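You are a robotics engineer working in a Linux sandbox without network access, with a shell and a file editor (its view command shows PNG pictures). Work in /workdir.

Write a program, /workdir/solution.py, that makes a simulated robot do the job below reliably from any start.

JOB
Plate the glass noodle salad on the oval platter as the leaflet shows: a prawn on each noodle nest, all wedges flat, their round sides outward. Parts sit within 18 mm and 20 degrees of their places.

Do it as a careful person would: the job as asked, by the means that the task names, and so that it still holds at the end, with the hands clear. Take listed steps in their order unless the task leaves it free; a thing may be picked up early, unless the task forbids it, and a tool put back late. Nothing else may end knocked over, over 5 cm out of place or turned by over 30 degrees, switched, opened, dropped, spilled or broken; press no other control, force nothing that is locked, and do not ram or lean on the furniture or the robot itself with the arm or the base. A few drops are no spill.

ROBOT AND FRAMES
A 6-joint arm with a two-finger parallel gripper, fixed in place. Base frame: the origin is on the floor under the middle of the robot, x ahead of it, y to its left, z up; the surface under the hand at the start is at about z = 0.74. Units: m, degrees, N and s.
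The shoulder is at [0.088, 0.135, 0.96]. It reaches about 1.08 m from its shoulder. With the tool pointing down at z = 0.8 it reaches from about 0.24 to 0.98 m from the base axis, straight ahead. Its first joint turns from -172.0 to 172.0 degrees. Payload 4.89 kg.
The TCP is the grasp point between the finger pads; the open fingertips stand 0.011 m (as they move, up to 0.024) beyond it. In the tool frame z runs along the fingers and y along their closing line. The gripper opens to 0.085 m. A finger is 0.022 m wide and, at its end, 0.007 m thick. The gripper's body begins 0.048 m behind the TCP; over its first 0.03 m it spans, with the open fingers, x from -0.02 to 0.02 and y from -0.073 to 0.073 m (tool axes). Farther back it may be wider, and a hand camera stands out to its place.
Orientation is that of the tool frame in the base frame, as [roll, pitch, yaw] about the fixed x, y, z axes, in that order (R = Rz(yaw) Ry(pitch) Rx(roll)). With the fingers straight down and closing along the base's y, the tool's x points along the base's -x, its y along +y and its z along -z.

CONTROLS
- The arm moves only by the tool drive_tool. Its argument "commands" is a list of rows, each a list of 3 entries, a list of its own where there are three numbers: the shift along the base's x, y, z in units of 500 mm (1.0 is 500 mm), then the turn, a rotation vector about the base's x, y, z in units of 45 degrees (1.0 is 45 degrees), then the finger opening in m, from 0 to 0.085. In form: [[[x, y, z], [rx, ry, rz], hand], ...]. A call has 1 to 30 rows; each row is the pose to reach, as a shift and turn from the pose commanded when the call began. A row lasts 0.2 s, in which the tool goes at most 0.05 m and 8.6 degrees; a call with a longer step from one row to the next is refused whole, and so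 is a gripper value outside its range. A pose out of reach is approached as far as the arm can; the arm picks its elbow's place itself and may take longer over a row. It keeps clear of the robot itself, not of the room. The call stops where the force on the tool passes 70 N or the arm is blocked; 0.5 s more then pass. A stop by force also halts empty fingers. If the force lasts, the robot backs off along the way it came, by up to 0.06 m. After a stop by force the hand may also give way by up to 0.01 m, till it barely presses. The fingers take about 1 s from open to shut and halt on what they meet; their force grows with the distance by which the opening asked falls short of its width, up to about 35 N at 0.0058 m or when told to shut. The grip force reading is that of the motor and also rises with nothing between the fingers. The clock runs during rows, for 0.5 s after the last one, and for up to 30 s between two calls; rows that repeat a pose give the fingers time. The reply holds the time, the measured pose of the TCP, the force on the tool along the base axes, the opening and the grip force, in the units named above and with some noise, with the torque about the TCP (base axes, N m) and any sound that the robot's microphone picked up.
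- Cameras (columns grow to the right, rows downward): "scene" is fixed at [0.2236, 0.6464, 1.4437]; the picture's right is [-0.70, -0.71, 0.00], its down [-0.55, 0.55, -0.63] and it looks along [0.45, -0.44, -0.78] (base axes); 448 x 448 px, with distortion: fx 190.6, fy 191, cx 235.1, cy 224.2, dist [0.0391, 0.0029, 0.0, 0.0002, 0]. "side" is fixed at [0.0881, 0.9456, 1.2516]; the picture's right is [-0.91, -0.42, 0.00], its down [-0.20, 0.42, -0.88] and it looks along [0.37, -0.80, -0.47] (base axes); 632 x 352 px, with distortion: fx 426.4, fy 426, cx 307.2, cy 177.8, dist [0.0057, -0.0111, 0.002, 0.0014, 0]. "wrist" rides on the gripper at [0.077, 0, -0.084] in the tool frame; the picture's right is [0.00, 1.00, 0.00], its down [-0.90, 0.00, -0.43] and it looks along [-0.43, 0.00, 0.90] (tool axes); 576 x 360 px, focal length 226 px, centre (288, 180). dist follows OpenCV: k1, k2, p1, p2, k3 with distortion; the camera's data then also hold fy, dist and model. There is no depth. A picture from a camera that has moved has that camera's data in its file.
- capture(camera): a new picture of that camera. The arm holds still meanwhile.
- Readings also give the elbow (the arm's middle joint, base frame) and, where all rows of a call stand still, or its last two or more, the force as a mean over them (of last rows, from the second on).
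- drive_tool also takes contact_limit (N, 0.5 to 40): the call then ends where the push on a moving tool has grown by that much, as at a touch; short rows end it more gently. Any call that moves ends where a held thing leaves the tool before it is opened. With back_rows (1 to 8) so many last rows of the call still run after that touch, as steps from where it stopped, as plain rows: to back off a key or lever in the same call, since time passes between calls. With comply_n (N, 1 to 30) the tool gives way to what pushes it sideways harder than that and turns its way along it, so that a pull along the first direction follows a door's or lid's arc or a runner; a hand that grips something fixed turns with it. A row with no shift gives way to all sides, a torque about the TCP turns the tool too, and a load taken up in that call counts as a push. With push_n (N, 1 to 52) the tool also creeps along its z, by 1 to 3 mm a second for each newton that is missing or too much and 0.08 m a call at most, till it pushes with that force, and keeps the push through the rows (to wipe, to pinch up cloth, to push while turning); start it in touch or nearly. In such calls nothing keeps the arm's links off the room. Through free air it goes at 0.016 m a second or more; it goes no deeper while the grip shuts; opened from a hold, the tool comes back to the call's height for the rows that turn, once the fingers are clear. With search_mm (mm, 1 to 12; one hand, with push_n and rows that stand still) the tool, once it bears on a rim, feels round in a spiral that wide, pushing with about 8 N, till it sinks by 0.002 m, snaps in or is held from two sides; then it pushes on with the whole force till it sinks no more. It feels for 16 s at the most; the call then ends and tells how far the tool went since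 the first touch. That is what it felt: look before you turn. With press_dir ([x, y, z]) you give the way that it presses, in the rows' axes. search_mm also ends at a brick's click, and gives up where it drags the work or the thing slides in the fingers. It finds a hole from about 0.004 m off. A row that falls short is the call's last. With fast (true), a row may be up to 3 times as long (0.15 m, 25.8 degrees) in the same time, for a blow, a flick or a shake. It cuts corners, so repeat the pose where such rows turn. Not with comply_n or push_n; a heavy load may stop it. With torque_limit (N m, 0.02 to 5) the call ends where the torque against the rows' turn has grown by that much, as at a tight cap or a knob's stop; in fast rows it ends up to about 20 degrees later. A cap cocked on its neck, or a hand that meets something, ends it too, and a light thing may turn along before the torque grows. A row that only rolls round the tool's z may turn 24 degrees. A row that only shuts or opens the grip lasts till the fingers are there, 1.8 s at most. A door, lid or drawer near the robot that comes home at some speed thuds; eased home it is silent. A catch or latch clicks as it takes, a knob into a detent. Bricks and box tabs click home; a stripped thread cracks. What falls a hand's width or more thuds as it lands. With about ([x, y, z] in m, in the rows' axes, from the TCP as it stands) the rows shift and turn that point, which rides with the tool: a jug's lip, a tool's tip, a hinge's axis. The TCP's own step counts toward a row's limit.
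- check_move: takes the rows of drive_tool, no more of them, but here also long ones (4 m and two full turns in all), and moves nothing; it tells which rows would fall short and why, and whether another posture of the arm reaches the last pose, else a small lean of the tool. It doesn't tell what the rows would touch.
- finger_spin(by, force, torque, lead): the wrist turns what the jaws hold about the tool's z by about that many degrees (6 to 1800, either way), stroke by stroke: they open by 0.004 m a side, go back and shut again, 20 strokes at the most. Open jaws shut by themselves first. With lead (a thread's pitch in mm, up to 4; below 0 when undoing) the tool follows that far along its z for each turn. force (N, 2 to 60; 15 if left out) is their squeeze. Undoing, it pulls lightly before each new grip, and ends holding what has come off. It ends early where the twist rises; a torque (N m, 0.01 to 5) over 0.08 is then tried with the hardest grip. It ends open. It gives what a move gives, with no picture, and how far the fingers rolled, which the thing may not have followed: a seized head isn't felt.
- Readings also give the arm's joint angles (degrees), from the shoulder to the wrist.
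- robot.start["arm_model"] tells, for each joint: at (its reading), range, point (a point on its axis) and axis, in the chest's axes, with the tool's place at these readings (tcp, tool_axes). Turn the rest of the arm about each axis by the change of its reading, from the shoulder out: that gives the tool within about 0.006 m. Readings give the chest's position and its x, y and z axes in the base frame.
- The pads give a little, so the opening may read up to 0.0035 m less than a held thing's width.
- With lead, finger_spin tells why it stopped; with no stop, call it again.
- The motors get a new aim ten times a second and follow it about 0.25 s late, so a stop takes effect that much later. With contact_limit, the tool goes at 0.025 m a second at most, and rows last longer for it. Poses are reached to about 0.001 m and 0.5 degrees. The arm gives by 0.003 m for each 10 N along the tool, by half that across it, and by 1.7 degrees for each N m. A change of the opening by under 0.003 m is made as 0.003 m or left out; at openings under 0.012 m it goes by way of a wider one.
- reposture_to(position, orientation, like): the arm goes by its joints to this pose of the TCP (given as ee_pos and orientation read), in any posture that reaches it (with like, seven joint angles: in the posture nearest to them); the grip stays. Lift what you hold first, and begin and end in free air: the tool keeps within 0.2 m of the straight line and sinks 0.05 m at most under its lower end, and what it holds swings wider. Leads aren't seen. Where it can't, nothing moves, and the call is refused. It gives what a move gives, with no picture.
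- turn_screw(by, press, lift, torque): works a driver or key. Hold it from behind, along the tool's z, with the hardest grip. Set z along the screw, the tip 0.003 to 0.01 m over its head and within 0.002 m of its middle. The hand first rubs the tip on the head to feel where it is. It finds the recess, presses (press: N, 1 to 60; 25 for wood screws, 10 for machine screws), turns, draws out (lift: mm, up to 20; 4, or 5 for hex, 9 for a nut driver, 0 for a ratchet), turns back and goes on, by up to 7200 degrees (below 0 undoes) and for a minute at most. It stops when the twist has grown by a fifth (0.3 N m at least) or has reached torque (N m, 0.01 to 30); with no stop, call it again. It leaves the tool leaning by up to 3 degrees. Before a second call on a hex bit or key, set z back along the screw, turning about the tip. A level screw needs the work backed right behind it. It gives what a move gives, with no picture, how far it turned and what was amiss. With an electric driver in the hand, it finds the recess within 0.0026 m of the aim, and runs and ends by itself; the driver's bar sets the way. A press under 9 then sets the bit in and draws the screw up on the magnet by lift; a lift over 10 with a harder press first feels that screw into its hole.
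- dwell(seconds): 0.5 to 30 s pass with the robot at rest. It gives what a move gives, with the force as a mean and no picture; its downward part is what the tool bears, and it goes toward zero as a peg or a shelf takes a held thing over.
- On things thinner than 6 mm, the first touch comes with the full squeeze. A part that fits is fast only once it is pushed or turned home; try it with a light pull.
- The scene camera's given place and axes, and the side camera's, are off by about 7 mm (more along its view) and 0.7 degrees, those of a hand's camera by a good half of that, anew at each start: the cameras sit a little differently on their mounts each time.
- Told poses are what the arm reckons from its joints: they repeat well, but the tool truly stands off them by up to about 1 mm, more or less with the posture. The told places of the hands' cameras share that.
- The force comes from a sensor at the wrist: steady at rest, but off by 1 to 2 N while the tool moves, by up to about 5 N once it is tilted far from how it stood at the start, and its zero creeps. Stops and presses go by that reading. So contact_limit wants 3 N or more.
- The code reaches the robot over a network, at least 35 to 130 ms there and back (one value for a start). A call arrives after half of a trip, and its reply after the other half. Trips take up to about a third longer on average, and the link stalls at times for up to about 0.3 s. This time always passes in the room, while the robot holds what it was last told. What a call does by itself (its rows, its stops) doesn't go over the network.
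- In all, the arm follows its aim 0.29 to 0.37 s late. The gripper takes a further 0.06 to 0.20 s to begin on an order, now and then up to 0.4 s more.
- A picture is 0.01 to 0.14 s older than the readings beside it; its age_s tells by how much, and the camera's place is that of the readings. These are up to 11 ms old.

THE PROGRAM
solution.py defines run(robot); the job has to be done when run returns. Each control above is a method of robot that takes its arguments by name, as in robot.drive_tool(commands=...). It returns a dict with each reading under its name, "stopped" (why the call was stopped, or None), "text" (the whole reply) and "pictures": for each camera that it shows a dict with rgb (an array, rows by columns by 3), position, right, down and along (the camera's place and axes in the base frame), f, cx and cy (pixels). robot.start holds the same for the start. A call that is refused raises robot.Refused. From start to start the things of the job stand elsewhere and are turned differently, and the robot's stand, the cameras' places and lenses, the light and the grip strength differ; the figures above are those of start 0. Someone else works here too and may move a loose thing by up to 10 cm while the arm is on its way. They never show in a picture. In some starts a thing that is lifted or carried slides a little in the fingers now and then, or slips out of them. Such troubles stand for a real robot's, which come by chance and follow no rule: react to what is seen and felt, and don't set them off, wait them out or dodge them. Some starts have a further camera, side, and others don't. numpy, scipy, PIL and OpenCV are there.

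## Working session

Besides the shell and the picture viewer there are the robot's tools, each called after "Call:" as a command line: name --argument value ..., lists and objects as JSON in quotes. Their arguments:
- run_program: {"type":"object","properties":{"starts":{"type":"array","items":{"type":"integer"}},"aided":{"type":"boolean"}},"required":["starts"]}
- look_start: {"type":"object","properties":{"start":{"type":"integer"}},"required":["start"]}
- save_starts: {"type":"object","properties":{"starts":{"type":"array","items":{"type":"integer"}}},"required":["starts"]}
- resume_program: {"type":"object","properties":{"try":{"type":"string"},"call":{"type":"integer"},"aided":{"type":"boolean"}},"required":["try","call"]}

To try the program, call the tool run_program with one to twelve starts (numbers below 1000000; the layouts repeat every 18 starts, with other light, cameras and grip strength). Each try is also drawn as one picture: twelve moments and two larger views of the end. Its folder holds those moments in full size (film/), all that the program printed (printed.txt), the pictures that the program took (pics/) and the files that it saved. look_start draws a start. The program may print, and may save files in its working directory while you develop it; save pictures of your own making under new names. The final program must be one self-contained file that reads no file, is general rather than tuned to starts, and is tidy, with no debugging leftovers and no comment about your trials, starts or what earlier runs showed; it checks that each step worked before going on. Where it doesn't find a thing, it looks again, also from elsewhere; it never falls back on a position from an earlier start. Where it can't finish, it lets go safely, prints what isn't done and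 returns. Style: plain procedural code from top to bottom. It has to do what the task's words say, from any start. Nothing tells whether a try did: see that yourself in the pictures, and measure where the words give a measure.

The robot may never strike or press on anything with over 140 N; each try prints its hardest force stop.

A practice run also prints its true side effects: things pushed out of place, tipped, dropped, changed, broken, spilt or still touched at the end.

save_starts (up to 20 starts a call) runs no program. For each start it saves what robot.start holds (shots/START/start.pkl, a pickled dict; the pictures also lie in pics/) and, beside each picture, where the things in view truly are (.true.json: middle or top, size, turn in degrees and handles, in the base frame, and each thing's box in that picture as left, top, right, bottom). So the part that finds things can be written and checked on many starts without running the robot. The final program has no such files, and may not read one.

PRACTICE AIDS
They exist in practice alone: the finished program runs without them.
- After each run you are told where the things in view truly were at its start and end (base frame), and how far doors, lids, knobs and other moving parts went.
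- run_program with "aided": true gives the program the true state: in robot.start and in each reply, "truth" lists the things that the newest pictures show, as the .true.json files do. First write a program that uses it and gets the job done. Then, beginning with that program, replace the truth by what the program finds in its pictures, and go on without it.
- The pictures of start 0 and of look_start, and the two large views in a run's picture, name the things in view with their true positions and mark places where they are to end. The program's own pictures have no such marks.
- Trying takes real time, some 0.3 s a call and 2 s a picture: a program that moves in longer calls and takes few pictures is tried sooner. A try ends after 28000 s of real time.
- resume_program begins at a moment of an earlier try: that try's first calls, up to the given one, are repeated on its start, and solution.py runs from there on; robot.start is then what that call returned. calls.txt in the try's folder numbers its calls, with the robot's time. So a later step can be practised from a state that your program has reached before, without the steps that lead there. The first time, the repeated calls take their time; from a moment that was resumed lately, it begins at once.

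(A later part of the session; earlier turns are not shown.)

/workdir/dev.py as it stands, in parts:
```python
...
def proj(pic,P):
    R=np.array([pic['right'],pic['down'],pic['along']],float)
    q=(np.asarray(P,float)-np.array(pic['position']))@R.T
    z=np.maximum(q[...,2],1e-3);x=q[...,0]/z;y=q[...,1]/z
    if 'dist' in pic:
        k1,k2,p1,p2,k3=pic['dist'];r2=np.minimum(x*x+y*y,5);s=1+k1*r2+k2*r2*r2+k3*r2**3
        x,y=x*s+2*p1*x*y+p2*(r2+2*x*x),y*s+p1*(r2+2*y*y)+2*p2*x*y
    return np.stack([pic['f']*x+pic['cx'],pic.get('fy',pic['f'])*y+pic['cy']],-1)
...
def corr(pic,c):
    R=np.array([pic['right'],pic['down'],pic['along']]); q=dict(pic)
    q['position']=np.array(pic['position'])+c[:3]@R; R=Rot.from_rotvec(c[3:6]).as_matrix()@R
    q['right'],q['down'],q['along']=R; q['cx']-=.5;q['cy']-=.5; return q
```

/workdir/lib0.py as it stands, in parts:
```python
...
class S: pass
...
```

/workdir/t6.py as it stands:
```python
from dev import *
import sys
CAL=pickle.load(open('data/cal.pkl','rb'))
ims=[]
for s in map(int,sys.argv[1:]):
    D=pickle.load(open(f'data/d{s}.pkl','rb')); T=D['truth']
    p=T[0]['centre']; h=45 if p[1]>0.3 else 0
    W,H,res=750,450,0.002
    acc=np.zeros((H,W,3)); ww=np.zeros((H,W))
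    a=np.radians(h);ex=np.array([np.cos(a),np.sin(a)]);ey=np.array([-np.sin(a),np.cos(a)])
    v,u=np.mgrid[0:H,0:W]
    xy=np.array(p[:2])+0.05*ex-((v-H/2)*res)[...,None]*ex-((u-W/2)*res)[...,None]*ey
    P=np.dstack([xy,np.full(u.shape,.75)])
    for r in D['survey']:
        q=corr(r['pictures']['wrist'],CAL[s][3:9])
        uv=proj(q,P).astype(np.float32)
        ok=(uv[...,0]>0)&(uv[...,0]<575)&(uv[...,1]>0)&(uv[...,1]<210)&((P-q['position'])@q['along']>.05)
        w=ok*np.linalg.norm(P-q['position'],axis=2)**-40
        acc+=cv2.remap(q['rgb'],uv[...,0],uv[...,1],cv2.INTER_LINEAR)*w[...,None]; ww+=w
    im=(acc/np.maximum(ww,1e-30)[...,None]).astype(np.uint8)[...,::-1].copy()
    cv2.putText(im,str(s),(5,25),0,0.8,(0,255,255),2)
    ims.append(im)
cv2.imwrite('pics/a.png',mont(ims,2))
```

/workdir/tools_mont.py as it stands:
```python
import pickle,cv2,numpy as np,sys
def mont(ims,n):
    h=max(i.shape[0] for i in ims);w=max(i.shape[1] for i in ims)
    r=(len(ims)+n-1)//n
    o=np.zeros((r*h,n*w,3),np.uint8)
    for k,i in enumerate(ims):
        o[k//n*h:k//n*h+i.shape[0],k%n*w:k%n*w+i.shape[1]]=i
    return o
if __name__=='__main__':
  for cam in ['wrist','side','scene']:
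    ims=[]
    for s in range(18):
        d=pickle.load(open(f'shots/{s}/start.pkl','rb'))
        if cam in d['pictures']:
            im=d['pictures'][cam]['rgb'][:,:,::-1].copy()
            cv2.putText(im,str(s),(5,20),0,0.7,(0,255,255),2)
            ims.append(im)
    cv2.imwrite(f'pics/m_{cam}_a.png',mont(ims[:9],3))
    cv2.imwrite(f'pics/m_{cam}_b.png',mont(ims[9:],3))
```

View /workdir/pics/a.png

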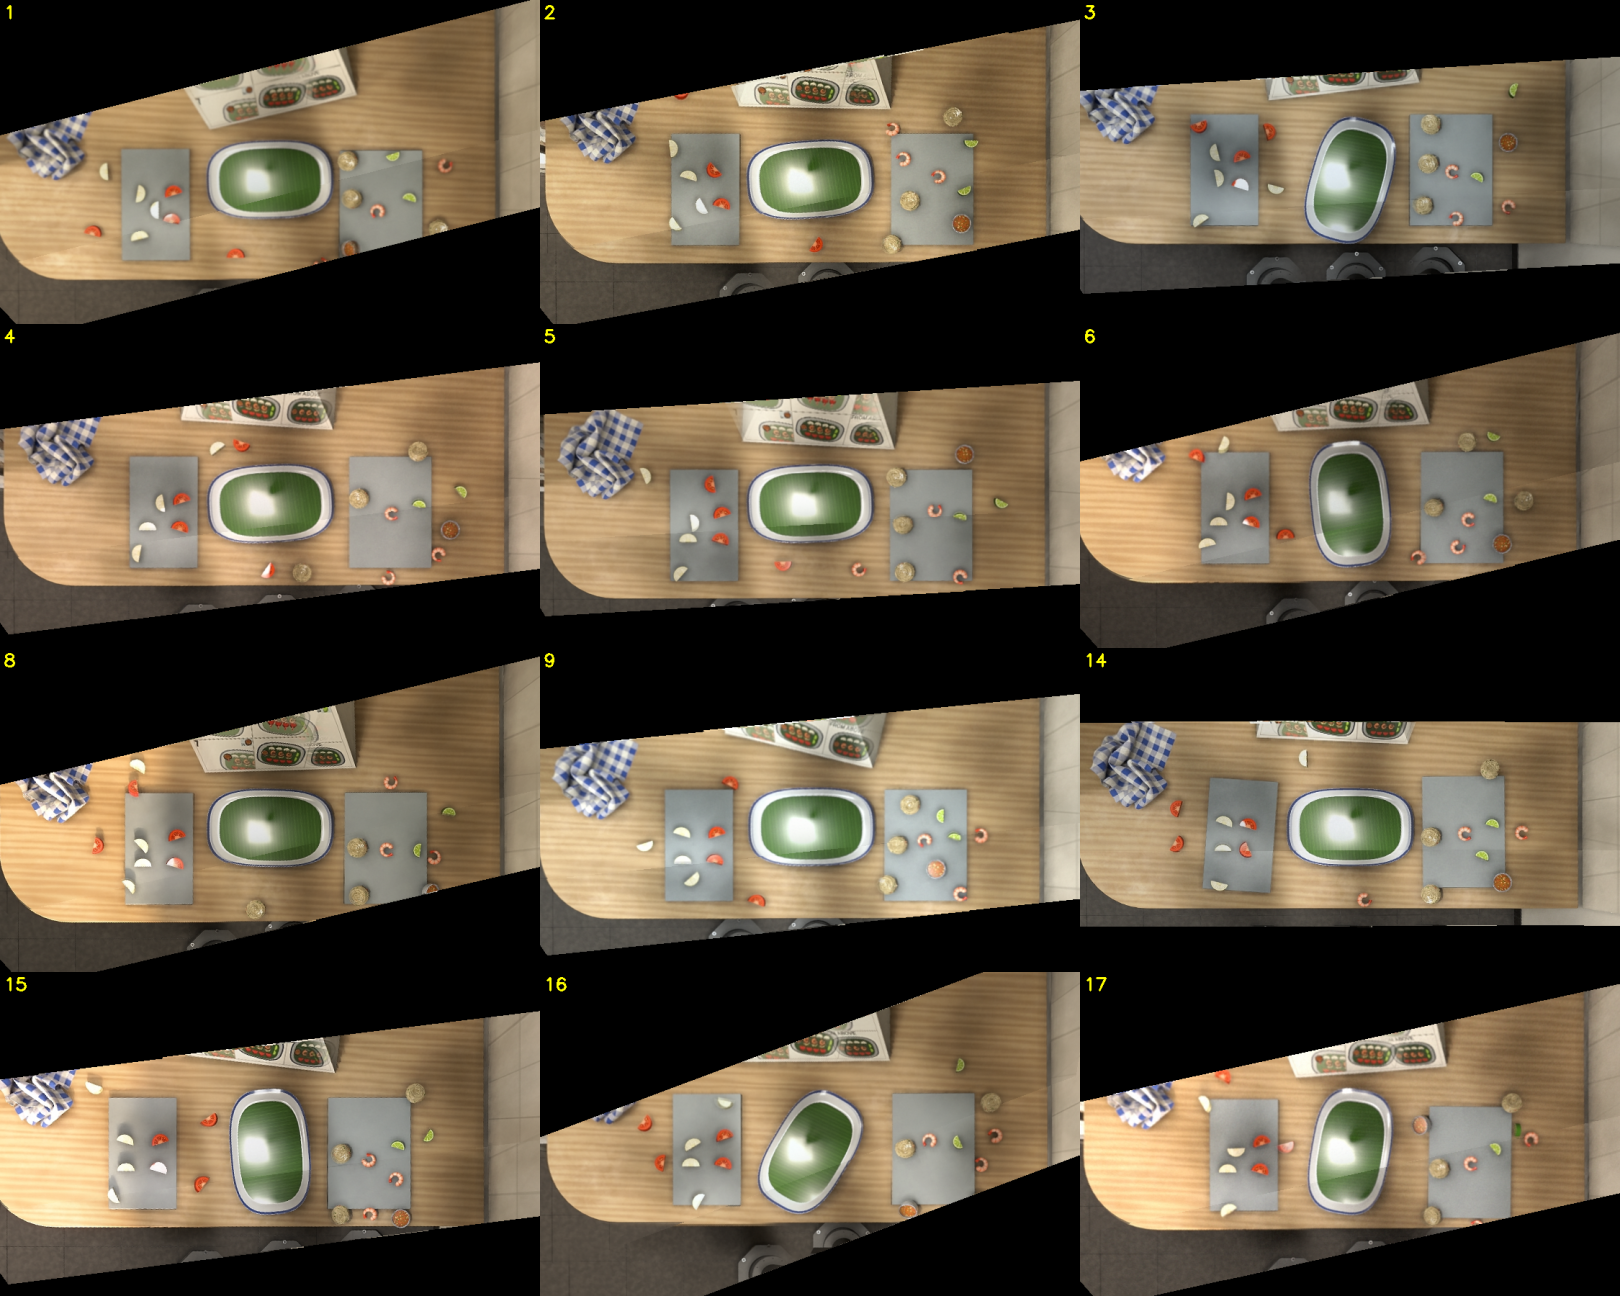

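```bash
cd /workdir
cat > t8.py <<'EOF'
from dev import *
CAL=pickle.load(open('data/cal.pkl','rb'))
def at(s,u,v,k):
    D=pickle.load(open(f'data/d{s}.pkl','rb')); p=D['truth'][0]['centre']; h=45 if p[1]>0.3 else 0
    a=np.radians(h);ex=np.array([np.cos(a),np.sin(a)]);ey=np.array([-np.sin(a),np.cos(a)])
    u=(u-k%3*540)/.72; v=(v-k//3*324)/.72
    xy=np.array(p[:2])+0.05*ex-(v-225)*.002*ex-(u-375)*.002*ey
    P=np.r_[xy,.755]; L=[]
    for r in D['survey']+[r for _,p in D['close'] for r in p]:
        q=corr(r['pictures']['wrist'],CAL[s][3:9]); uv=proj(q,P); d=(P-q['position'])@q['along']
        if d>.05 and 15<uv[0]<560 and 10<uv[1]<215:
            w=int(.09*226/d); L.append((d,cv2.resize(cv2.getRectSubPix(q['rgb'],(w,w),tuple(map(float,uv))),(200,200),interpolation=cv2.INTER_CUBIC)[...,::-1].copy()))
    L.sort(key=lambda a:a[0]); print(s,P.round(3),len(L))
    return ([i for _,i in L]+[np.zeros((200,200,3),np.uint8)]*4)[:4]
ims=at(17,1518,1129,11)+at(8,133,790,6)+at(17,1421,1124,11)+at(2,961,223,1)+at(6,1502,544,5)+at(9,936,869,7)+at(14,1502,882,8)+at(15,401,1218,9)
cv2.imwrite('pics/a.png',mont(ims,8))
EOF
python t8.py
```

```text
17 [0.741 0.193 0.755] 4
8 [0.651 0.497 0.755] 5
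17 [0.56  0.394 0.755] 5
2 [ 0.396 -0.335  0.755] 2
6 [ 0.387 -0.317  0.755] 3
9 [0.54  0.062 0.755] 3
14 [0.686 0.034 0.755] 3
15 [ 0.41  -0.293  0.755] 5
```

View /workdir/pics/a.png

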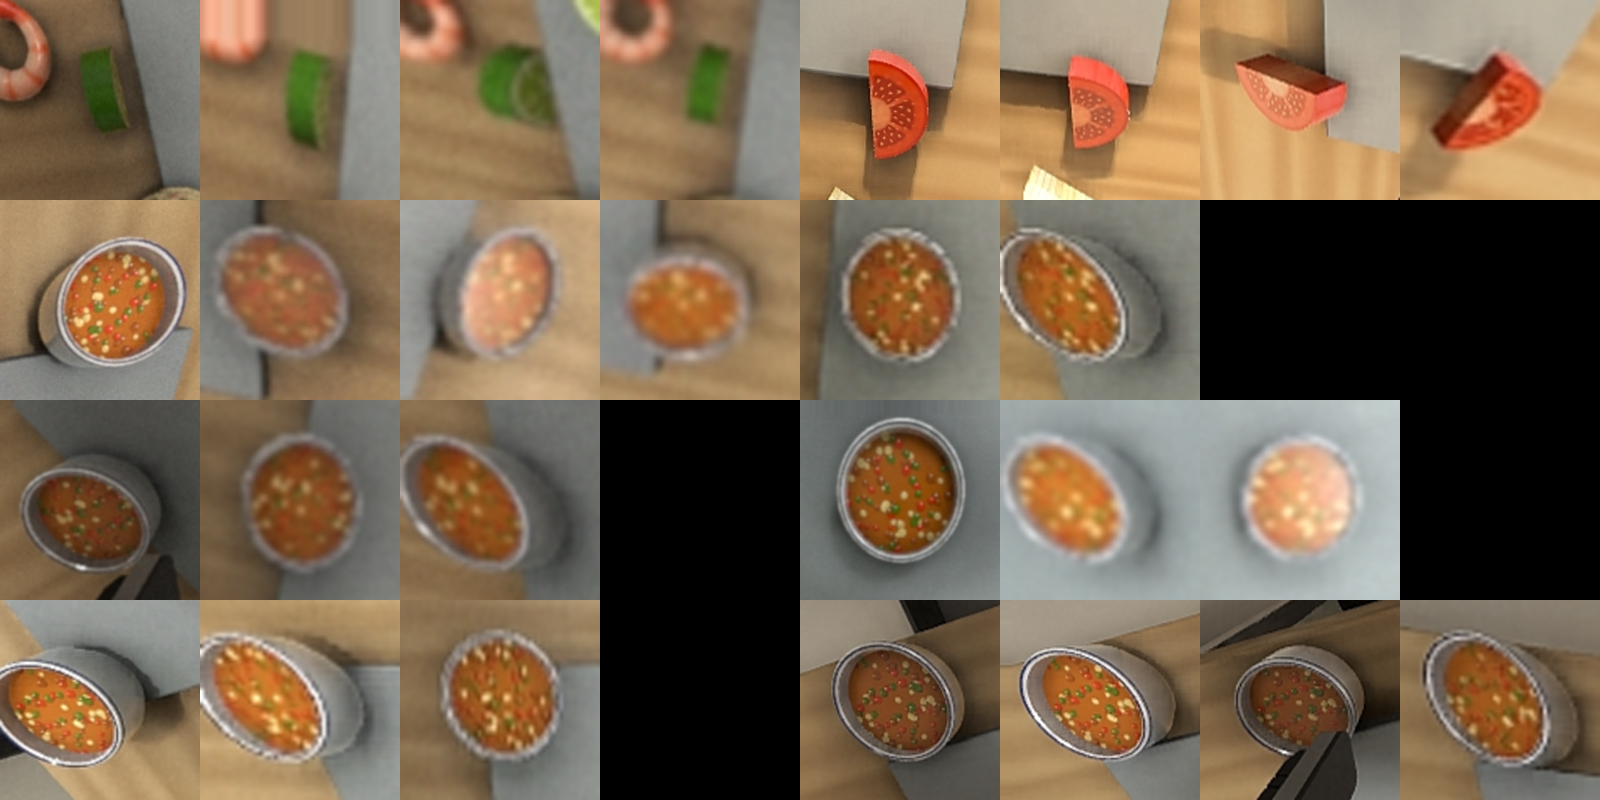

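```bash
cd /workdir
mkdir -p src && cat > src/a_head.py <<'EOF'
"""Plate the glass noodle salad on the oval platter as the leaflet shows it.

The hand camera is calibrated on the platter's leaf, the table is mapped, and then each part is looked at from
near by, gripped gently, set on its place and checked there. Lengths are in metres, angles in degrees.
"""
from types import SimpleNamespace

import cv2
import numpy as np
from scipy import ndimage
from scipy.optimize import least_squares
from scipy.spatial.transform import Rotation

# The leaflet's steps in their order: kind, place on the platter (x to the right, y to the far side) and turn.
# A wedge's own y points to its round side, a prawn's own x to the gap between its head and its tail.
RECIPE = [
    ("nest", -0.058, 0.0, 0), ("nest", 0.0, 0.0, 0), ("nest", 0.058, 0.0, 0),
    ("prawn", -0.058, 0.0, 0), ("prawn", 0.0, 0.0, 40), ("prawn", 0.058, 0.0, 80),
    ("onion", -0.078, 0.056, 0), ("onion", -0.026, 0.060, 0), ("onion", 0.026, 0.060, 0), ("onion", 0.078, 0.056, 0),
    ("tomato", -0.078, -0.056, 180), ("tomato", -0.026, -0.060, 180),
    ("tomato", 0.026, -0.060, 180), ("tomato", 0.078, -0.056, 180),
    ("lime", 0.118, 0.022, -90), ("lime", 0.118, -0.022, -90),
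    ("bowl", -0.1165, 0.0, 0),
]
SIZE = {
    "nest": (0.052, 0.052, 0.026), "prawn": (0.039, 0.039, 0.013), "onion": (0.046, 0.021, 0.013),
    "tomato": (0.046, 0.025, 0.013), "lime": (0.038, 0.019, 0.013), "bowl": (0.047, 0.047, 0.026),
}
WEDGES = ("onion", "tomato", "lime")
ROUND = ("nest", "bowl")
LEAF = (0.142, 0.0885)
RIM = (0.173, 0.108)
LEAF_HEIGHT = 0.006
BOARD_HEIGHT = 0.010
UP = np.array([0.0, 0.0, 1.0])
DOWN = np.diag([-1.0, 1.0, -1.0])


# ---------------------------------------------------------------- geometry

def turn(axis, angle):
    return Rotation.from_rotvec(np.multiply.outer(angle, unit(np.asarray(axis, float))), degrees=True).as_matrix()


def unit(v):
    return v / (np.linalg.norm(v, axis=-1, keepdims=True) + 1e-12)


def heading(v):
    return np.degrees(np.arctan2(v[1], v[0]))


def wrap(angle):
    return (angle + 180) % 360 - 180


def at_height(xy, z):
    xy = np.asarray(xy, float)[..., :2]
    return np.concatenate([xy, np.broadcast_to(z, xy.shape[:-1])[..., None]], -1)


def grid(*axes):
    return np.stack(np.meshgrid(*axes, indexing="ij"), -1).reshape(-1, len(axes))


def ring(radius, z, count=36):
    t = np.linspace(0, 2 * np.pi, count + 1)
    return at_height(np.c_[radius * np.cos(t), radius * np.sin(t)], z)


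def oval(half_axes, count=120):
    """The rounded oblong of the platter, in its own frame."""
    t = np.linspace(0, 2 * np.pi, count, endpoint=False)
    radius = (np.abs(np.cos(t) / half_axes[0]) ** 2.97 + np.abs(np.sin(t) / half_axes[1]) ** 2.97) ** (-1 / 2.97)
    return np.c_[radius * np.cos(t), radius * np.sin(t), np.zeros(count)]


def posed(pose, points):
    """Points given in the frame of a pose (p, R), in the base frame."""
    return np.asarray(points) @ pose.R.T + pose.p


def make_pose(p, R, **more):
    return SimpleNamespace(p=np.asarray(p, float), R=np.asarray(R, float), **more)


EOF
cat > src/b_shapes.py <<'EOF'
# ---------------------------------------------------------------- shapes of the parts

def curve(points, thickness=0.0, faces=None, weight=1.0):
    """Rows of an outline model: point, tangent, two adjoining face normals, tube radius and weight."""
    middle, tangent = (points[1:] + points[:-1]) / 2, unit(np.diff(points, axis=0))
    normals = np.zeros((len(middle), 6))
    if faces is not None:
        normals[:, :3] = faces[0]
        normals[:, 3:] = np.cross(tangent, UP) if faces[1] is None else faces[1]
    return np.c_[middle, tangent, normals, np.broadcast_to(thickness, len(middle)), np.full(len(middle), weight)]


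def wedge_rim(kind, z, inset=0.0):
    length, width, _ = SIZE[kind]
    t = np.linspace(0, np.pi, 27)
    arc = np.c_[(length / 2 - inset) * np.cos(t), (width - inset) * np.sin(t) - width / 2]
    return at_height(np.r_[arc, np.linspace(arc[-1], arc[0], 21)[1:]], z)


def prawn_spine():
    """Centre line of a prawn from head to tail, and its thickness there."""
    t = np.radians(np.linspace(40, 318, 31))
    radius = np.interp(t, np.radians([40, 120, 220, 318]), [0.0146, 0.0136, 0.0146, 0.0172])
    thickness = np.interp(t, np.radians([40, 110, 220, 318]), [0.0056, 0.0062, 0.0048, 0.0028])
    return np.c_[radius * np.cos(t), radius * np.sin(t), np.zeros(len(t))], thickness


def outline_model(kind):
    length, width, height = SIZE[kind]
    top = height / 2
    if kind == "nest":
        strands = [curve(ring(r, z, 24)) for r, z in ((0.008, top), (0.012, top), (0.016, top - 0.001))]
        return np.concatenate(strands + [curve(ring(0.015, 0.0), 0.011)])
    if kind == "bowl":
        return np.r_[curve(ring(length / 2, top)), curve(ring(length / 2 - 0.003, top - 0.003))]
    if kind == "prawn":
        spine, thickness = prawn_spine()
        return np.r_[curve(spine, thickness[1:]), curve(spine[::-2], thickness[-2::-2])]
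    inset = 0.0008 if kind == "lime" else 0.0
    corners = [curve(np.linspace([side * length / 2, -width / 2, -top], [side * length / 2, -width / 2, top], 6),
                     faces=([0, -1, 0], [side, 0, 0]), weight=0.5) for side in (-1, 1)]
    return np.concatenate([curve(wedge_rim(kind, top, inset), faces=(UP, None)),
                           curve(wedge_rim(kind, -top), faces=(-UP, None), weight=0.5)] + corners)


def inner_points(kind):
    """Points at which a part shows its own colour."""
    top = SIZE[kind][2] / 2
    if kind == "prawn":
        return prawn_spine()[0][:-4]
    if kind in ROUND:
        return np.r_[ring(0.007, top - 0.004, 12), ring(0.014, top - 0.004, 20)]
    return np.r_[wedge_rim(kind, top)[::2] * [0.7, 0.7, 0.8], wedge_rim(kind, top)[::4] * [0.35, 0.35, 0.8]]


OUTLINE = {kind: outline_model(kind) for kind in SIZE}
INNER = {kind: inner_points(kind) for kind in SIZE}


EOF
cat > src/c_views.py <<'EOF'
# ---------------------------------------------------------------- pictures

def make_view(picture, mount=np.zeros(6)):
    """A picture with its camera; mount is the camera's shift and turn from where it is said to be."""
    axes = np.array([picture["right"], picture["down"], picture["along"]], float)
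    return SimpleNamespace(
        picture=picture, at=np.array(picture["position"]) + mount[:3] @ axes,
        axes=Rotation.from_rotvec(mount[3:]).as_matrix() @ axes,
        focal=np.array([picture["f"], picture.get("fy", picture["f"])]),
        centre=np.array([picture["cx"], picture["cy"]]) - 0.5, dist=picture.get("dist"))


def project(view, points):
    local = (points - view.at) @ view.axes.T
    xy = local[..., :2] / np.maximum(local[..., 2:], 1e-3)
    if view.dist is not None:
        k1, k2, p1, p2, k3 = view.dist
        r2 = np.minimum((xy ** 2).sum(-1, keepdims=True), 5)
        xy = xy * (1 + r2 * (k1 + r2 * (k2 + r2 * k3)) + 2 * (xy @ [[p2], [p1]])) + r2 * [p2, p1]
    return xy * view.focal + view.centre


def sample(image, pixels):
    table = np.clip(pixels, -9, 9999).astype(np.float32).reshape(-1, pixels.shape[-2], 2)
    return cv2.remap(image, table, None, cv2.INTER_LINEAR).reshape(pixels.shape[:-1] + image.shape[2:])


def log_colour(rgb):
    """Brightness, redness and yellowness, as logarithms of green, red over green and green over blue."""
    red, green, blue = np.moveaxis(np.log(np.asarray(rgb, np.float32) + 4), -1, 0)
    return np.stack([green, red - green, green - blue], -1)


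def hue_of(colour):
    return np.degrees(np.arctan2(colour[..., 2], colour[..., 1])), np.hypot(colour[..., 1], colour[..., 2])


def within(value, low, high, soft):
    return np.clip(np.minimum(value - low, high - value) / soft + 1, 0, 1)


def clear_of_fingers(xy):
    """Whether rays of the hand camera (right and down over along) pass the open fingers."""
    across, down = np.abs(xy[..., 0]), xy[..., 1]
    return (down < 0.10) | ((across < 0.24) & (down < 0.58)) | ((across > 0.70) & (down < 0.36))


def develop(view, white):
    """Add to a view of the hand camera its colours, the part free of the fingers, and its edges.

    An edge is kept as a vector of twice its normal's angle, so that its two sides count alike.
    """
    rgb = view.picture["rgb"]
    view.colour = log_colour(rgb) - np.float32(white)
    rays = (np.moveaxis(np.mgrid[:rgb.shape[0], :rgb.shape[1]][::-1], 0, -1) - view.centre) / view.focal
    view.free = clear_of_fingers(rays).astype(np.float32)
    smooth = cv2.GaussianBlur(view.colour, (0, 0), 0.6) * np.float32([1.0, 1.8, 1.3])
    gx, gy = cv2.Scharr(smooth, -1, 1, 0) / 32, cv2.Scharr(smooth, -1, 0, 1) / 32
    energy = (gx * gx + gy * gy).sum(-1)
    direction = np.dstack([(gx * gx - gy * gy).sum(-1), 2 * (gx * gy).sum(-1)]) * view.free[..., None]
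    floor = max(0.025 ** 2, 3 * float(np.median(energy)))
    view.sharp = direction / (cv2.dilate(energy, np.ones((3, 3))) + floor)[..., None]
    view.broad = direction / (energy + floor)[..., None]
    return view


EOF
cat > src/d_parts.py <<'EOF'
# ---------------------------------------------------------------- finding the parts

def colour_match(kind, colour):
    """How well colours suit a kind of part, from 0 to 1."""
    hue, strength = hue_of(colour)
    if kind == "tomato":
        return within(hue, 15, 39, 5) * within(strength, 0.6, 9, 0.3)
    if kind == "prawn":
        return within(hue, 10, 43, 6) * within(strength, 0.2, 0.7, 0.12)
    if kind == "lime":
        return within(hue, 86, 108, 10) * within(strength, 0.42, 9, 0.15)
    if kind == "bowl":
        return within(hue, 42, 62, 7) * within(strength, 0.7, 9, 0.25)
    if kind == "nest":
        return within(hue, 62, 82, 7) * within(strength, 0.17, 0.5, 0.1)
    return within(colour[..., 1], -0.05, 0.07, 0.06) * within(colour[..., 2], -0.03, 0.22, 0.1)


def outline_in(view, model, p, R):
    """Pixels, doubled normals and weights of a model's outline in a view, for many poses at once."""
    eye = np.einsum("nji,nj->ni", R, view.at - p)[:, None]
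    sight = eye - model[:, :3]
    facing = np.maximum((sight * model[:, 6:9]).sum(-1), (sight * model[:, 9:12]).sum(-1)) >= 0
    points = model[:, :3] + model[:, 12:13] * unit(np.cross(model[:, 3:6], sight))
    axes = R.transpose(0, 2, 1)
    pixels = project(view, points @ axes + p[:, None])
    step = unit(project(view, (points + 1e-4 * model[:, 3:6]) @ axes + p[:, None]) - pixels)
    normals = np.stack([step[..., 1] ** 2 - step[..., 0] ** 2, -2 * step[..., 0] * step[..., 1]], -1)
    weights = facing * model[:, 13]
    return pixels, normals * (weights / weights.sum(-1, keepdims=True))[..., None]


def outline_score(views, model, p, R):
    total = 0.0
    for view in views:
        pixels, normals = outline_in(view, model, p, R)
        total = total + (sample(view.sharp, pixels) * normals).sum((1, 2))
    return total / len(views)


def climb(score, spread, rounds=9, count=90):
    """The offsets from zero, of about the given spread, at which a score of many offsets is highest."""
    random = np.random.default_rng(0)
    best, cover = np.zeros(len(spread)), np.eye(len(spread))
    for _ in range(rounds):
        tries = best + random.standard_normal((count, len(spread))) @ np.linalg.cholesky(cover).T
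        tries[0] = best
        good = tries[np.argsort(-score(tries * spread))[:count // 7]]
        cover = 0.3 * cover + 0.7 * (good - best).T @ (good - best) / len(good)
        best = good.mean(0)
    return best * spread


def refine(views, model, pose, spread, rounds=9):
    """Fit a pose to the edges in the views; spread bounds the search in x, y, z and the turns about them."""
    def moved(offsets):
        return pose.p + offsets[:, :3], Rotation.from_rotvec(offsets[:, 3:], degrees=True).as_matrix() @ pose.R

    p, R = moved(climb(lambda d: outline_score(views, model, *moved(d)), np.array(spread, float), rounds)[None])
    return make_pose(p[0], R[0], score=float(outline_score(views, model, p, R)[0]))


def rough_pose(views, kind, xy, heights, stance):
    """The best of all turns, and of the places round xy, for a part that lies in the given stance."""
    R = turn(UP, np.arange(0, 1 if kind in ROUND else 360, 10.0)) @ stance
    steps = np.arange(-0.0105, 0.011, 0.0015)
    places = grid(xy[0] + steps, xy[1] + steps, heights)
    middle = places.mean(0)
    total = 0.0
    for view in views:
        pixels, normals = outline_in(view, OUTLINE[kind][::2], np.tile(middle, (len(R), 1)), R)
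        shifts = (project(view, places) - project(view, middle)).astype(np.float32)
        found = sample(view.broad, pixels.astype(np.float32)[:, None] + shifts[None, :, None])
        total = total + np.einsum("ypmc,ymc->yp", found, normals.astype(np.float32))
    which, where = np.unravel_index(np.argmax(total), total.shape)
    return make_pose(places[where], R[which], score=float(total.max() / len(views)))


EOF
cat > build.sh <<'EOF'
#!/bin/sh
cd /workdir; cat src/*.py > sol.py
EOF
chmod +x build.sh; ./build.sh
cat > off.py <<'EOF'
import pickle,numpy as np,cv2,time,sys
import sol
from sol import *
from tools_mont import mont
CAL=pickle.load(open('data/cal.pkl','rb'))
def kind_of(t): return [k for k in SIZE if k in t['name']][0]
def load(s):
    D=pickle.load(open(f'data/d{s}.pkl','rb')); T=D['truth']; c=CAL[s]
    plat=make_pose([c[0],c[1],.746],turn(UP,np.degrees(c[2])))
    V=[make_view(r['pictures']['wrist'],c[3:9]) for r in D['survey']]
    px=project(V[1],posed(plat,oval((.155,.096))+[0,0,.005])); w=sample(V[1].picture['rgb'],px)
    white=np.median(log_colour(w[(w.min(1)>60)&(px[:,1]<200)]),0)
    for v in V: develop(v,white)
    C=[(t,[develop(make_view(r['pictures']['wrist'],c[3:9]),white) for r in ps]) for t,ps in D['close']]
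    return D,plat,V,C,white
def crop(v,P,draw=None,size=.08,n=200):
    uv=project(v,P); d=(P-v.at)@v.axes[2]; w=size*226/d; k=n/w
    M=np.array([[k,0,n/2-k*uv[0]],[0,k,n/2-k*uv[1]]])
    im=cv2.warpAffine(v.picture['rgb'],M,(n,n),flags=cv2.INTER_CUBIC)[...,::-1].copy()
    if draw is not None:
        px,nn=outline_in(v,draw[0],draw[1].p[None],draw[1].R[None])
        for q,m in zip(px[0],nn[0]):
            if np.abs(m).sum()>0: cv2.circle(im,tuple(np.round(M@np.r_[q,1]).astype(int)),1,(255,255,0),-1)
    return im
def seen(v,P):
    return sample(v.free,project(v,P+ring(.022,0,8))).min()>.5 and (P-v.at)@v.axes[2]>.05
EOF
cat > t9.py <<'EOF'
from off import *
rng=np.random.default_rng(0); E={}; ims=[]; t0=time.time()
for s in range(18):
    D,plat,V,C,white=load(s)
    for t,vs in C:
        k=kind_of(t); P=np.array(t['centre'])
        if not all(seen(v,P) for v in vs) or (s==6 and k=='nest'): continue
        h=SIZE[k][2]/2
        r=rough_pose(vs,k,P[:2]+rng.uniform(-.006,.006,2),.74+h+np.array([0,.005,.01]),np.eye(3))
        f=refine(vs,OUTLINE[k],r,[.001,.001,.002,6,6,4*(k not in ROUND)],14)
        tilt=np.degrees(np.arccos(f.R[2,2])); dy=wrap(heading(f.R[:,0])-t['yaw'])*(k not in ROUND)
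        e=(f.p-P)*1e3; loc=f.R.T@e
        E.setdefault(k,[]).append([*loc,dy,tilt-t['tilt'],r.score,f.score])
        if t['tilt'] or np.abs(e).max()>2.5 or abs(dy)>4 or tilt>7:
            print(s,k,e.round(1),round(dy,1),'tilt',t['tilt'],round(tilt),round(r.score,2),round(f.score,2))
        if len(E[k])<5: ims+=[crop(v,P,(OUTLINE[k],f)) for v in vs]
for k,e in E.items(): e=np.array(e); print(k,len(e),'mean',e.mean(0).round(2),'sd',e.std(0).round(2),'min',e[:,5:].min(0).round(2))
print(time.time()-t0)
cv2.imwrite('pics/a.png',mont(ims,8))
EOF
python t9.py
```

```text
0 prawn [ 0.8 -1.2 -0.4] 6.7 tilt 0 7 0.83 0.64
0 prawn [ 1.3 -1.7 -0.6] 5.9 tilt 21 18 0.77 0.62
0 nest [0.7 0.2 0.1] -0.0 tilt 0 14 0.44 0.32
1 prawn [-1.   0.1  0.2] -7.7 tilt 0 1 0.82 0.65
1 nest [-0.3  0.1  0.9] 0.0 tilt 0 8 0.44 0.33
2 prawn [0.1 0.6 0.1] -9.2 tilt 0 3 0.85 0.66
3 prawn [-0.9  1.7  0.1] 5.3 tilt 0 1 0.86 0.69
3 nest [-0.4  1.2  0.1] 0.0 tilt 0 10 0.51 0.37
4 nest [-0.9 -0.4  0.2] 0.0 tilt 17 3 0.46 0.31
4 prawn [ 1.4 -0.5  0.5] 6.5 tilt 0 10 0.75 0.6
4 nest [0.1 1.4 1.1] 0.0 tilt 0 10 0.51 0.37
4 nest [0.1 0.8 0.6] -0.0 tilt 0 8 0.35 0.31
5 prawn [-0.2  0.5  0.9] 5.8 tilt 0 2 0.81 0.64
5 nest [1.3 1.3 0.9] 0.0 tilt 0 10 0.51 0.39
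5 onion [-0.6  3.3 -8.9] 0.1 tilt 0 6 0.77 0.62
6 prawn [-0.7  0.7  0.5] 7.8 tilt 0 2 0.82 0.7
6 prawn [-1.6  0.   0.8] 6.7 tilt 0 4 0.77 0.7
6 prawn [-0.3 -0.9  1.6] 0.6 tilt 26 27 0.62 0.6
6 tomato [-1.2 -1.2 -0.2] 0.6 tilt 18 19 0.66 0.71
7 prawn [0.  0.7 1.1] 6.7 tilt 0 2 0.86 0.7
7 nest [-0.1  2.6 -8.7] 0.0 tilt 0 7 0.54 0.3
7 nest [ 0.5 -0.5 -0.7] -0.0 tilt 0 10 0.46 0.32
7 prawn [ 1.3 -0.5 -0.4] -6.0 tilt 0 5 0.76 0.57
8 nest [-1.3  0.4  0.2] -0.0 tilt 0 13 0.44 0.26
8 tomato [-1.6  0.6  1.8] 2.6 tilt 18 15 0.67 0.52
9 prawn [-0.5 -3.6  0. ] -6.1 tilt 0 3 0.85 0.64
9 prawn [ 4.4 -0.   0.6] 4.0 tilt 0 3 0.84 0.68
9 tomato [ 4.   2.4 -0.1] -1.6 tilt 0 1 0.86 0.73
9 tomato [4.1 2.  0.7] 0.7 tilt 0 1 0.93 0.81
9 onion [1.6 4.1 1. ] 0.5 tilt 0 3 0.85 0.77
10 nest [-0.9 -1.6  0.4] 0.0 tilt 0 8 0.48 0.37
10 nest [-2.6 -2.7  2.3] 0.0 tilt 0 8 0.45 0.33
10 onion [-0.7 -0.4  0.7] -0.1 tilt 18 16 0.82 0.77
11 nest [1.  2.4 0.8] -0.0 tilt 14 5 0.45 0.31
11 nest [-0.4  1.3  1.4] -0.0 tilt 0 8 0.46 0.36
11 nest [0.2 1.6 0.2] 0.0 tilt 0 11 0.45 0.38
12 prawn [-1.6  2.2  0.2] 6.4 tilt 0 5 0.8 0.59
12 nest [-1.6  1.9  1.3] 0.0 tilt 0 13 0.49 0.35
13 nest [-1.4  0.4  2.6] -0.0 tilt 0 5 0.48 0.37
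14 nest [ 0.7  2.3 -1. ] 0.0 tilt 15 6 0.48 0.29
15 nest [-0.3  0.7  0. ] -0.0 tilt 16 9 0.46 0.28
15 prawn [ 1.4  0.8 -0.5] -3.8 tilt 20 21 0.81 0.58
15 nest [ 2.5  0.9 -5. ] -0.0 tilt 16 9 0.47 0.28
16 prawn [ 0.6 -2.2 -0.6] 0.2 tilt 18 18 0.68 0.58
16 nest [0.4 0.4 0.9] 0.0 tilt 18 1 0.5 0.31
16 nest [-0.5 -1.  -0.2] 0.0 tilt 0 8 0.52 0.38
17 nest [-0.   0.1  2.2] 0.0 tilt 19 10 0.34 0.29
17 prawn [0.2 1.3 0.7] 5.9 tilt 0 3 0.84 0.7
17 nest [0.9 1.  1. ] 0.0 tilt 0 10 0.41 0.36
17 nest [-0.5  1.6  0.8] -0.0 tilt 0 12 0.37 0.32
17 tomato [-0.3 -0.6  0.2] 0.2 tilt 15 18 0.78 0.69
17 onion [0.2 0.1 1.2] -0.0 tilt 21 20 0.59 0.73
prawn 25 mean [-0.98  0.24  0.31  1.67  2.97  0.8   0.64] sd [0.86 1.28 0.58 4.93 2.31 0.05 0.05] min [0.62 0.57]
nest 26 mean [-0.05  0.6   0.22  0.    4.17  0.46  0.33] sd [0.9  1.1  2.38 0.   9.15 0.05 0.04] min [0.34 0.26]
tomato 35 mean [0.08 0.01 0.82 0.28 1.45 0.85 0.75] sd [0.86 1.41 0.51 0.71 1.06 0.07 0.06] min [0.66 0.52]
onion 27 mean [ 0.01 -0.15  0.67  0.06  1.36  0.77  0.77] sd [0.95 1.11 1.95 0.37 1.38 0.09 0.04] min [0.59 0.62]
lime 8 mean [-0.22  0.27  0.24 -0.35  1.61  0.89  0.78] sd [0.75 0.63 0.7  0.42 0.94 0.04 0.03] min [0.82 0.72]
15.252421617507935
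```

View /workdir/pics/a.png

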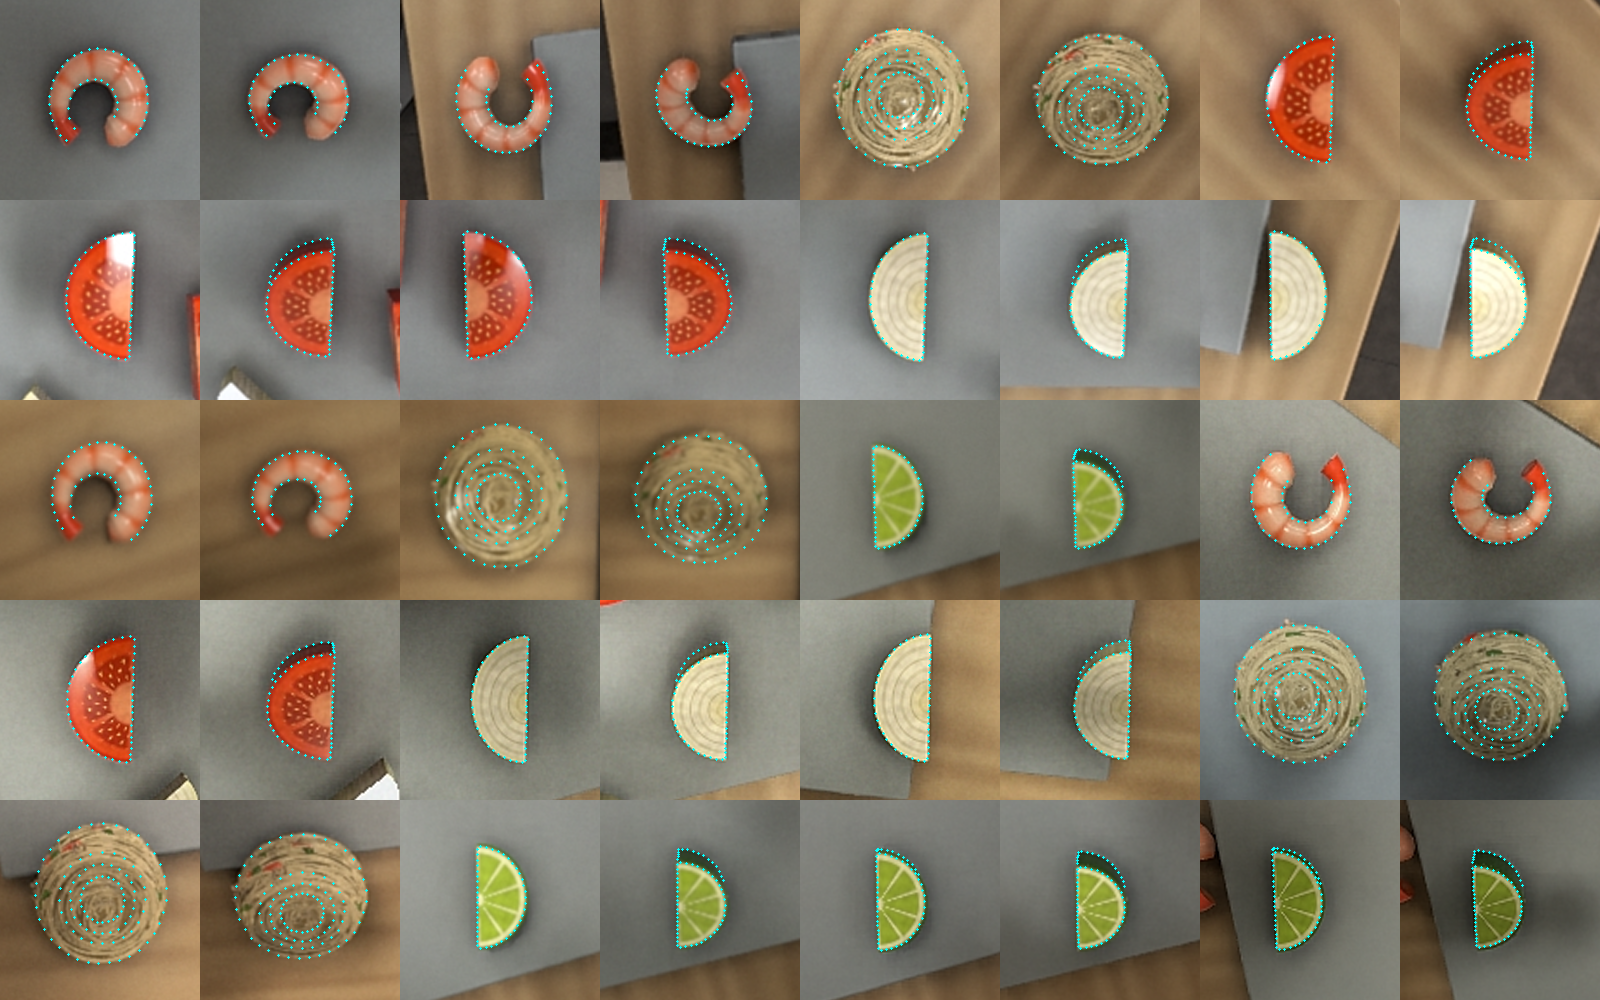

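```bash
cd /workdir && cat > t10.py <<'EOF'
from off import *
ims=[]
for s,P in [(9,[.54,.062]),(14,[.686,.034]),(6,[.387,-.317]),(2,[.396,-.335]),(15,[.41,-.293]),(17,[.56,.394])]:
    D,plat,V,C,white=load(s); P=np.r_[P,.76]
    vs=sorted([v for v in V+[v for _,c in C for v in c] if seen(v,P)],key=lambda v:np.linalg.norm(v.at-P))[:5]
    r=rough_pose(vs,'bowl',P[:2],np.arange(.745,.775,.003),np.eye(3))
    f=refine(vs,OUTLINE['bowl'],r,[.001,.001,.002,6,6,0],14)
    print(s,len(vs),f.p.round(4),round(np.degrees(np.arccos(f.R[2,2]))),round(f.score,2))
    rs=np.arange(.014,.027,.0003); zs=np.arange(.02,-.02,-.0005)
    M=np.array([[outline_score(vs,curve(ring(r,z)),f.p[None],f.R[None])[0] for r in rs] for z in zs])
    mx=(M==ndimage.maximum_filter(M,5))&(M>.25)
    print('   ',[(round(rs[j]*1e3,1),round(f.p[2]+zs[i],4),round(M[i,j],2)) for i,j in np.argwhere(mx)])
    ims+=[crop(vs[0],f.p,(OUTLINE['bowl'],f),.07,260)]
    ims+=[crop(vs[-1],f.p,None,.09,260)]
cv2.imwrite('pics/a.png',mont(ims,6))
EOF
python t10.py | sed 's/np.float64//g; s/np.float32//g'
```

```text
9 3 [0.5393 0.0613 0.7631] 2 0.58
    [((26.0), (0.7811), (0.27)), ((24.5), (0.7771), (0.44)), ((23.3), (0.7766), (0.52)), ((21.8), (0.7741), (0.69)), ((20.9), (0.7726), (0.68)), ((25.7), (0.7716), (0.47)), ((24.2), (0.7696), (0.44)), ((26.3), (0.7681), (0.49)), ((24.8), (0.7666), (0.43)), ((26.6), (0.7666), (0.49)), ((25.1), (0.7646), (0.43)), ((25.4), (0.7631), (0.42)), ((23.3), (0.7581), (0.49)), ((24.5), (0.7516), (0.46))]
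14 3 [0.6834 0.0358 0.7606] 3 0.53
    [((19.7), (0.7781), (0.26)), ((23.6), (0.7736), (0.51)), ((25.4), (0.7721), (0.41)), ((21.2), (0.7696), (0.57)), ((26.3), (0.7656), (0.33)), ((21.8), (0.7531), (0.29))]
6 2 [ 0.3908 -0.3145  0.7603] 5 0.55
    [((24.5), (0.7753), (0.51)), ((23.3), (0.7733), (0.52)), ((20.9), (0.7703), (0.6)), ((22.7), (0.7683), (0.51)), ((25.4), (0.7518), (0.31)), ((26.0), (0.7488), (0.29))]
2 2 [ 0.3953 -0.3347  0.759 ] 3 0.5
    [((21.5), (0.777), (0.31)), ((23.6), (0.774), (0.41)), ((23.0), (0.772), (0.46)), ((20.9), (0.769), (0.58)), ((26.6), (0.7635), (0.32)), ((22.4), (0.7615), (0.39)), ((23.0), (0.7535), (0.37)), ((23.6), (0.749), (0.33))]
15 5 [ 0.4109 -0.2933  0.7485] 2 0.46
    [((23.9), (0.763), (0.5)), ((23.6), (0.7615), (0.5)), ((21.5), (0.757), (0.47)), ((26.6), (0.749), (0.29)), ((25.4), (0.747), (0.28)), ((24.8), (0.745), (0.27))]
17 5 [0.5608 0.3898 0.7569] 17 0.51
    [((23.3), (0.7699), (0.47)), ((25.4), (0.7699), (0.4)), ((26.3), (0.7684), (0.4)), ((20.9), (0.7669), (0.55)), ((26.0), (0.7669), (0.4))]
```

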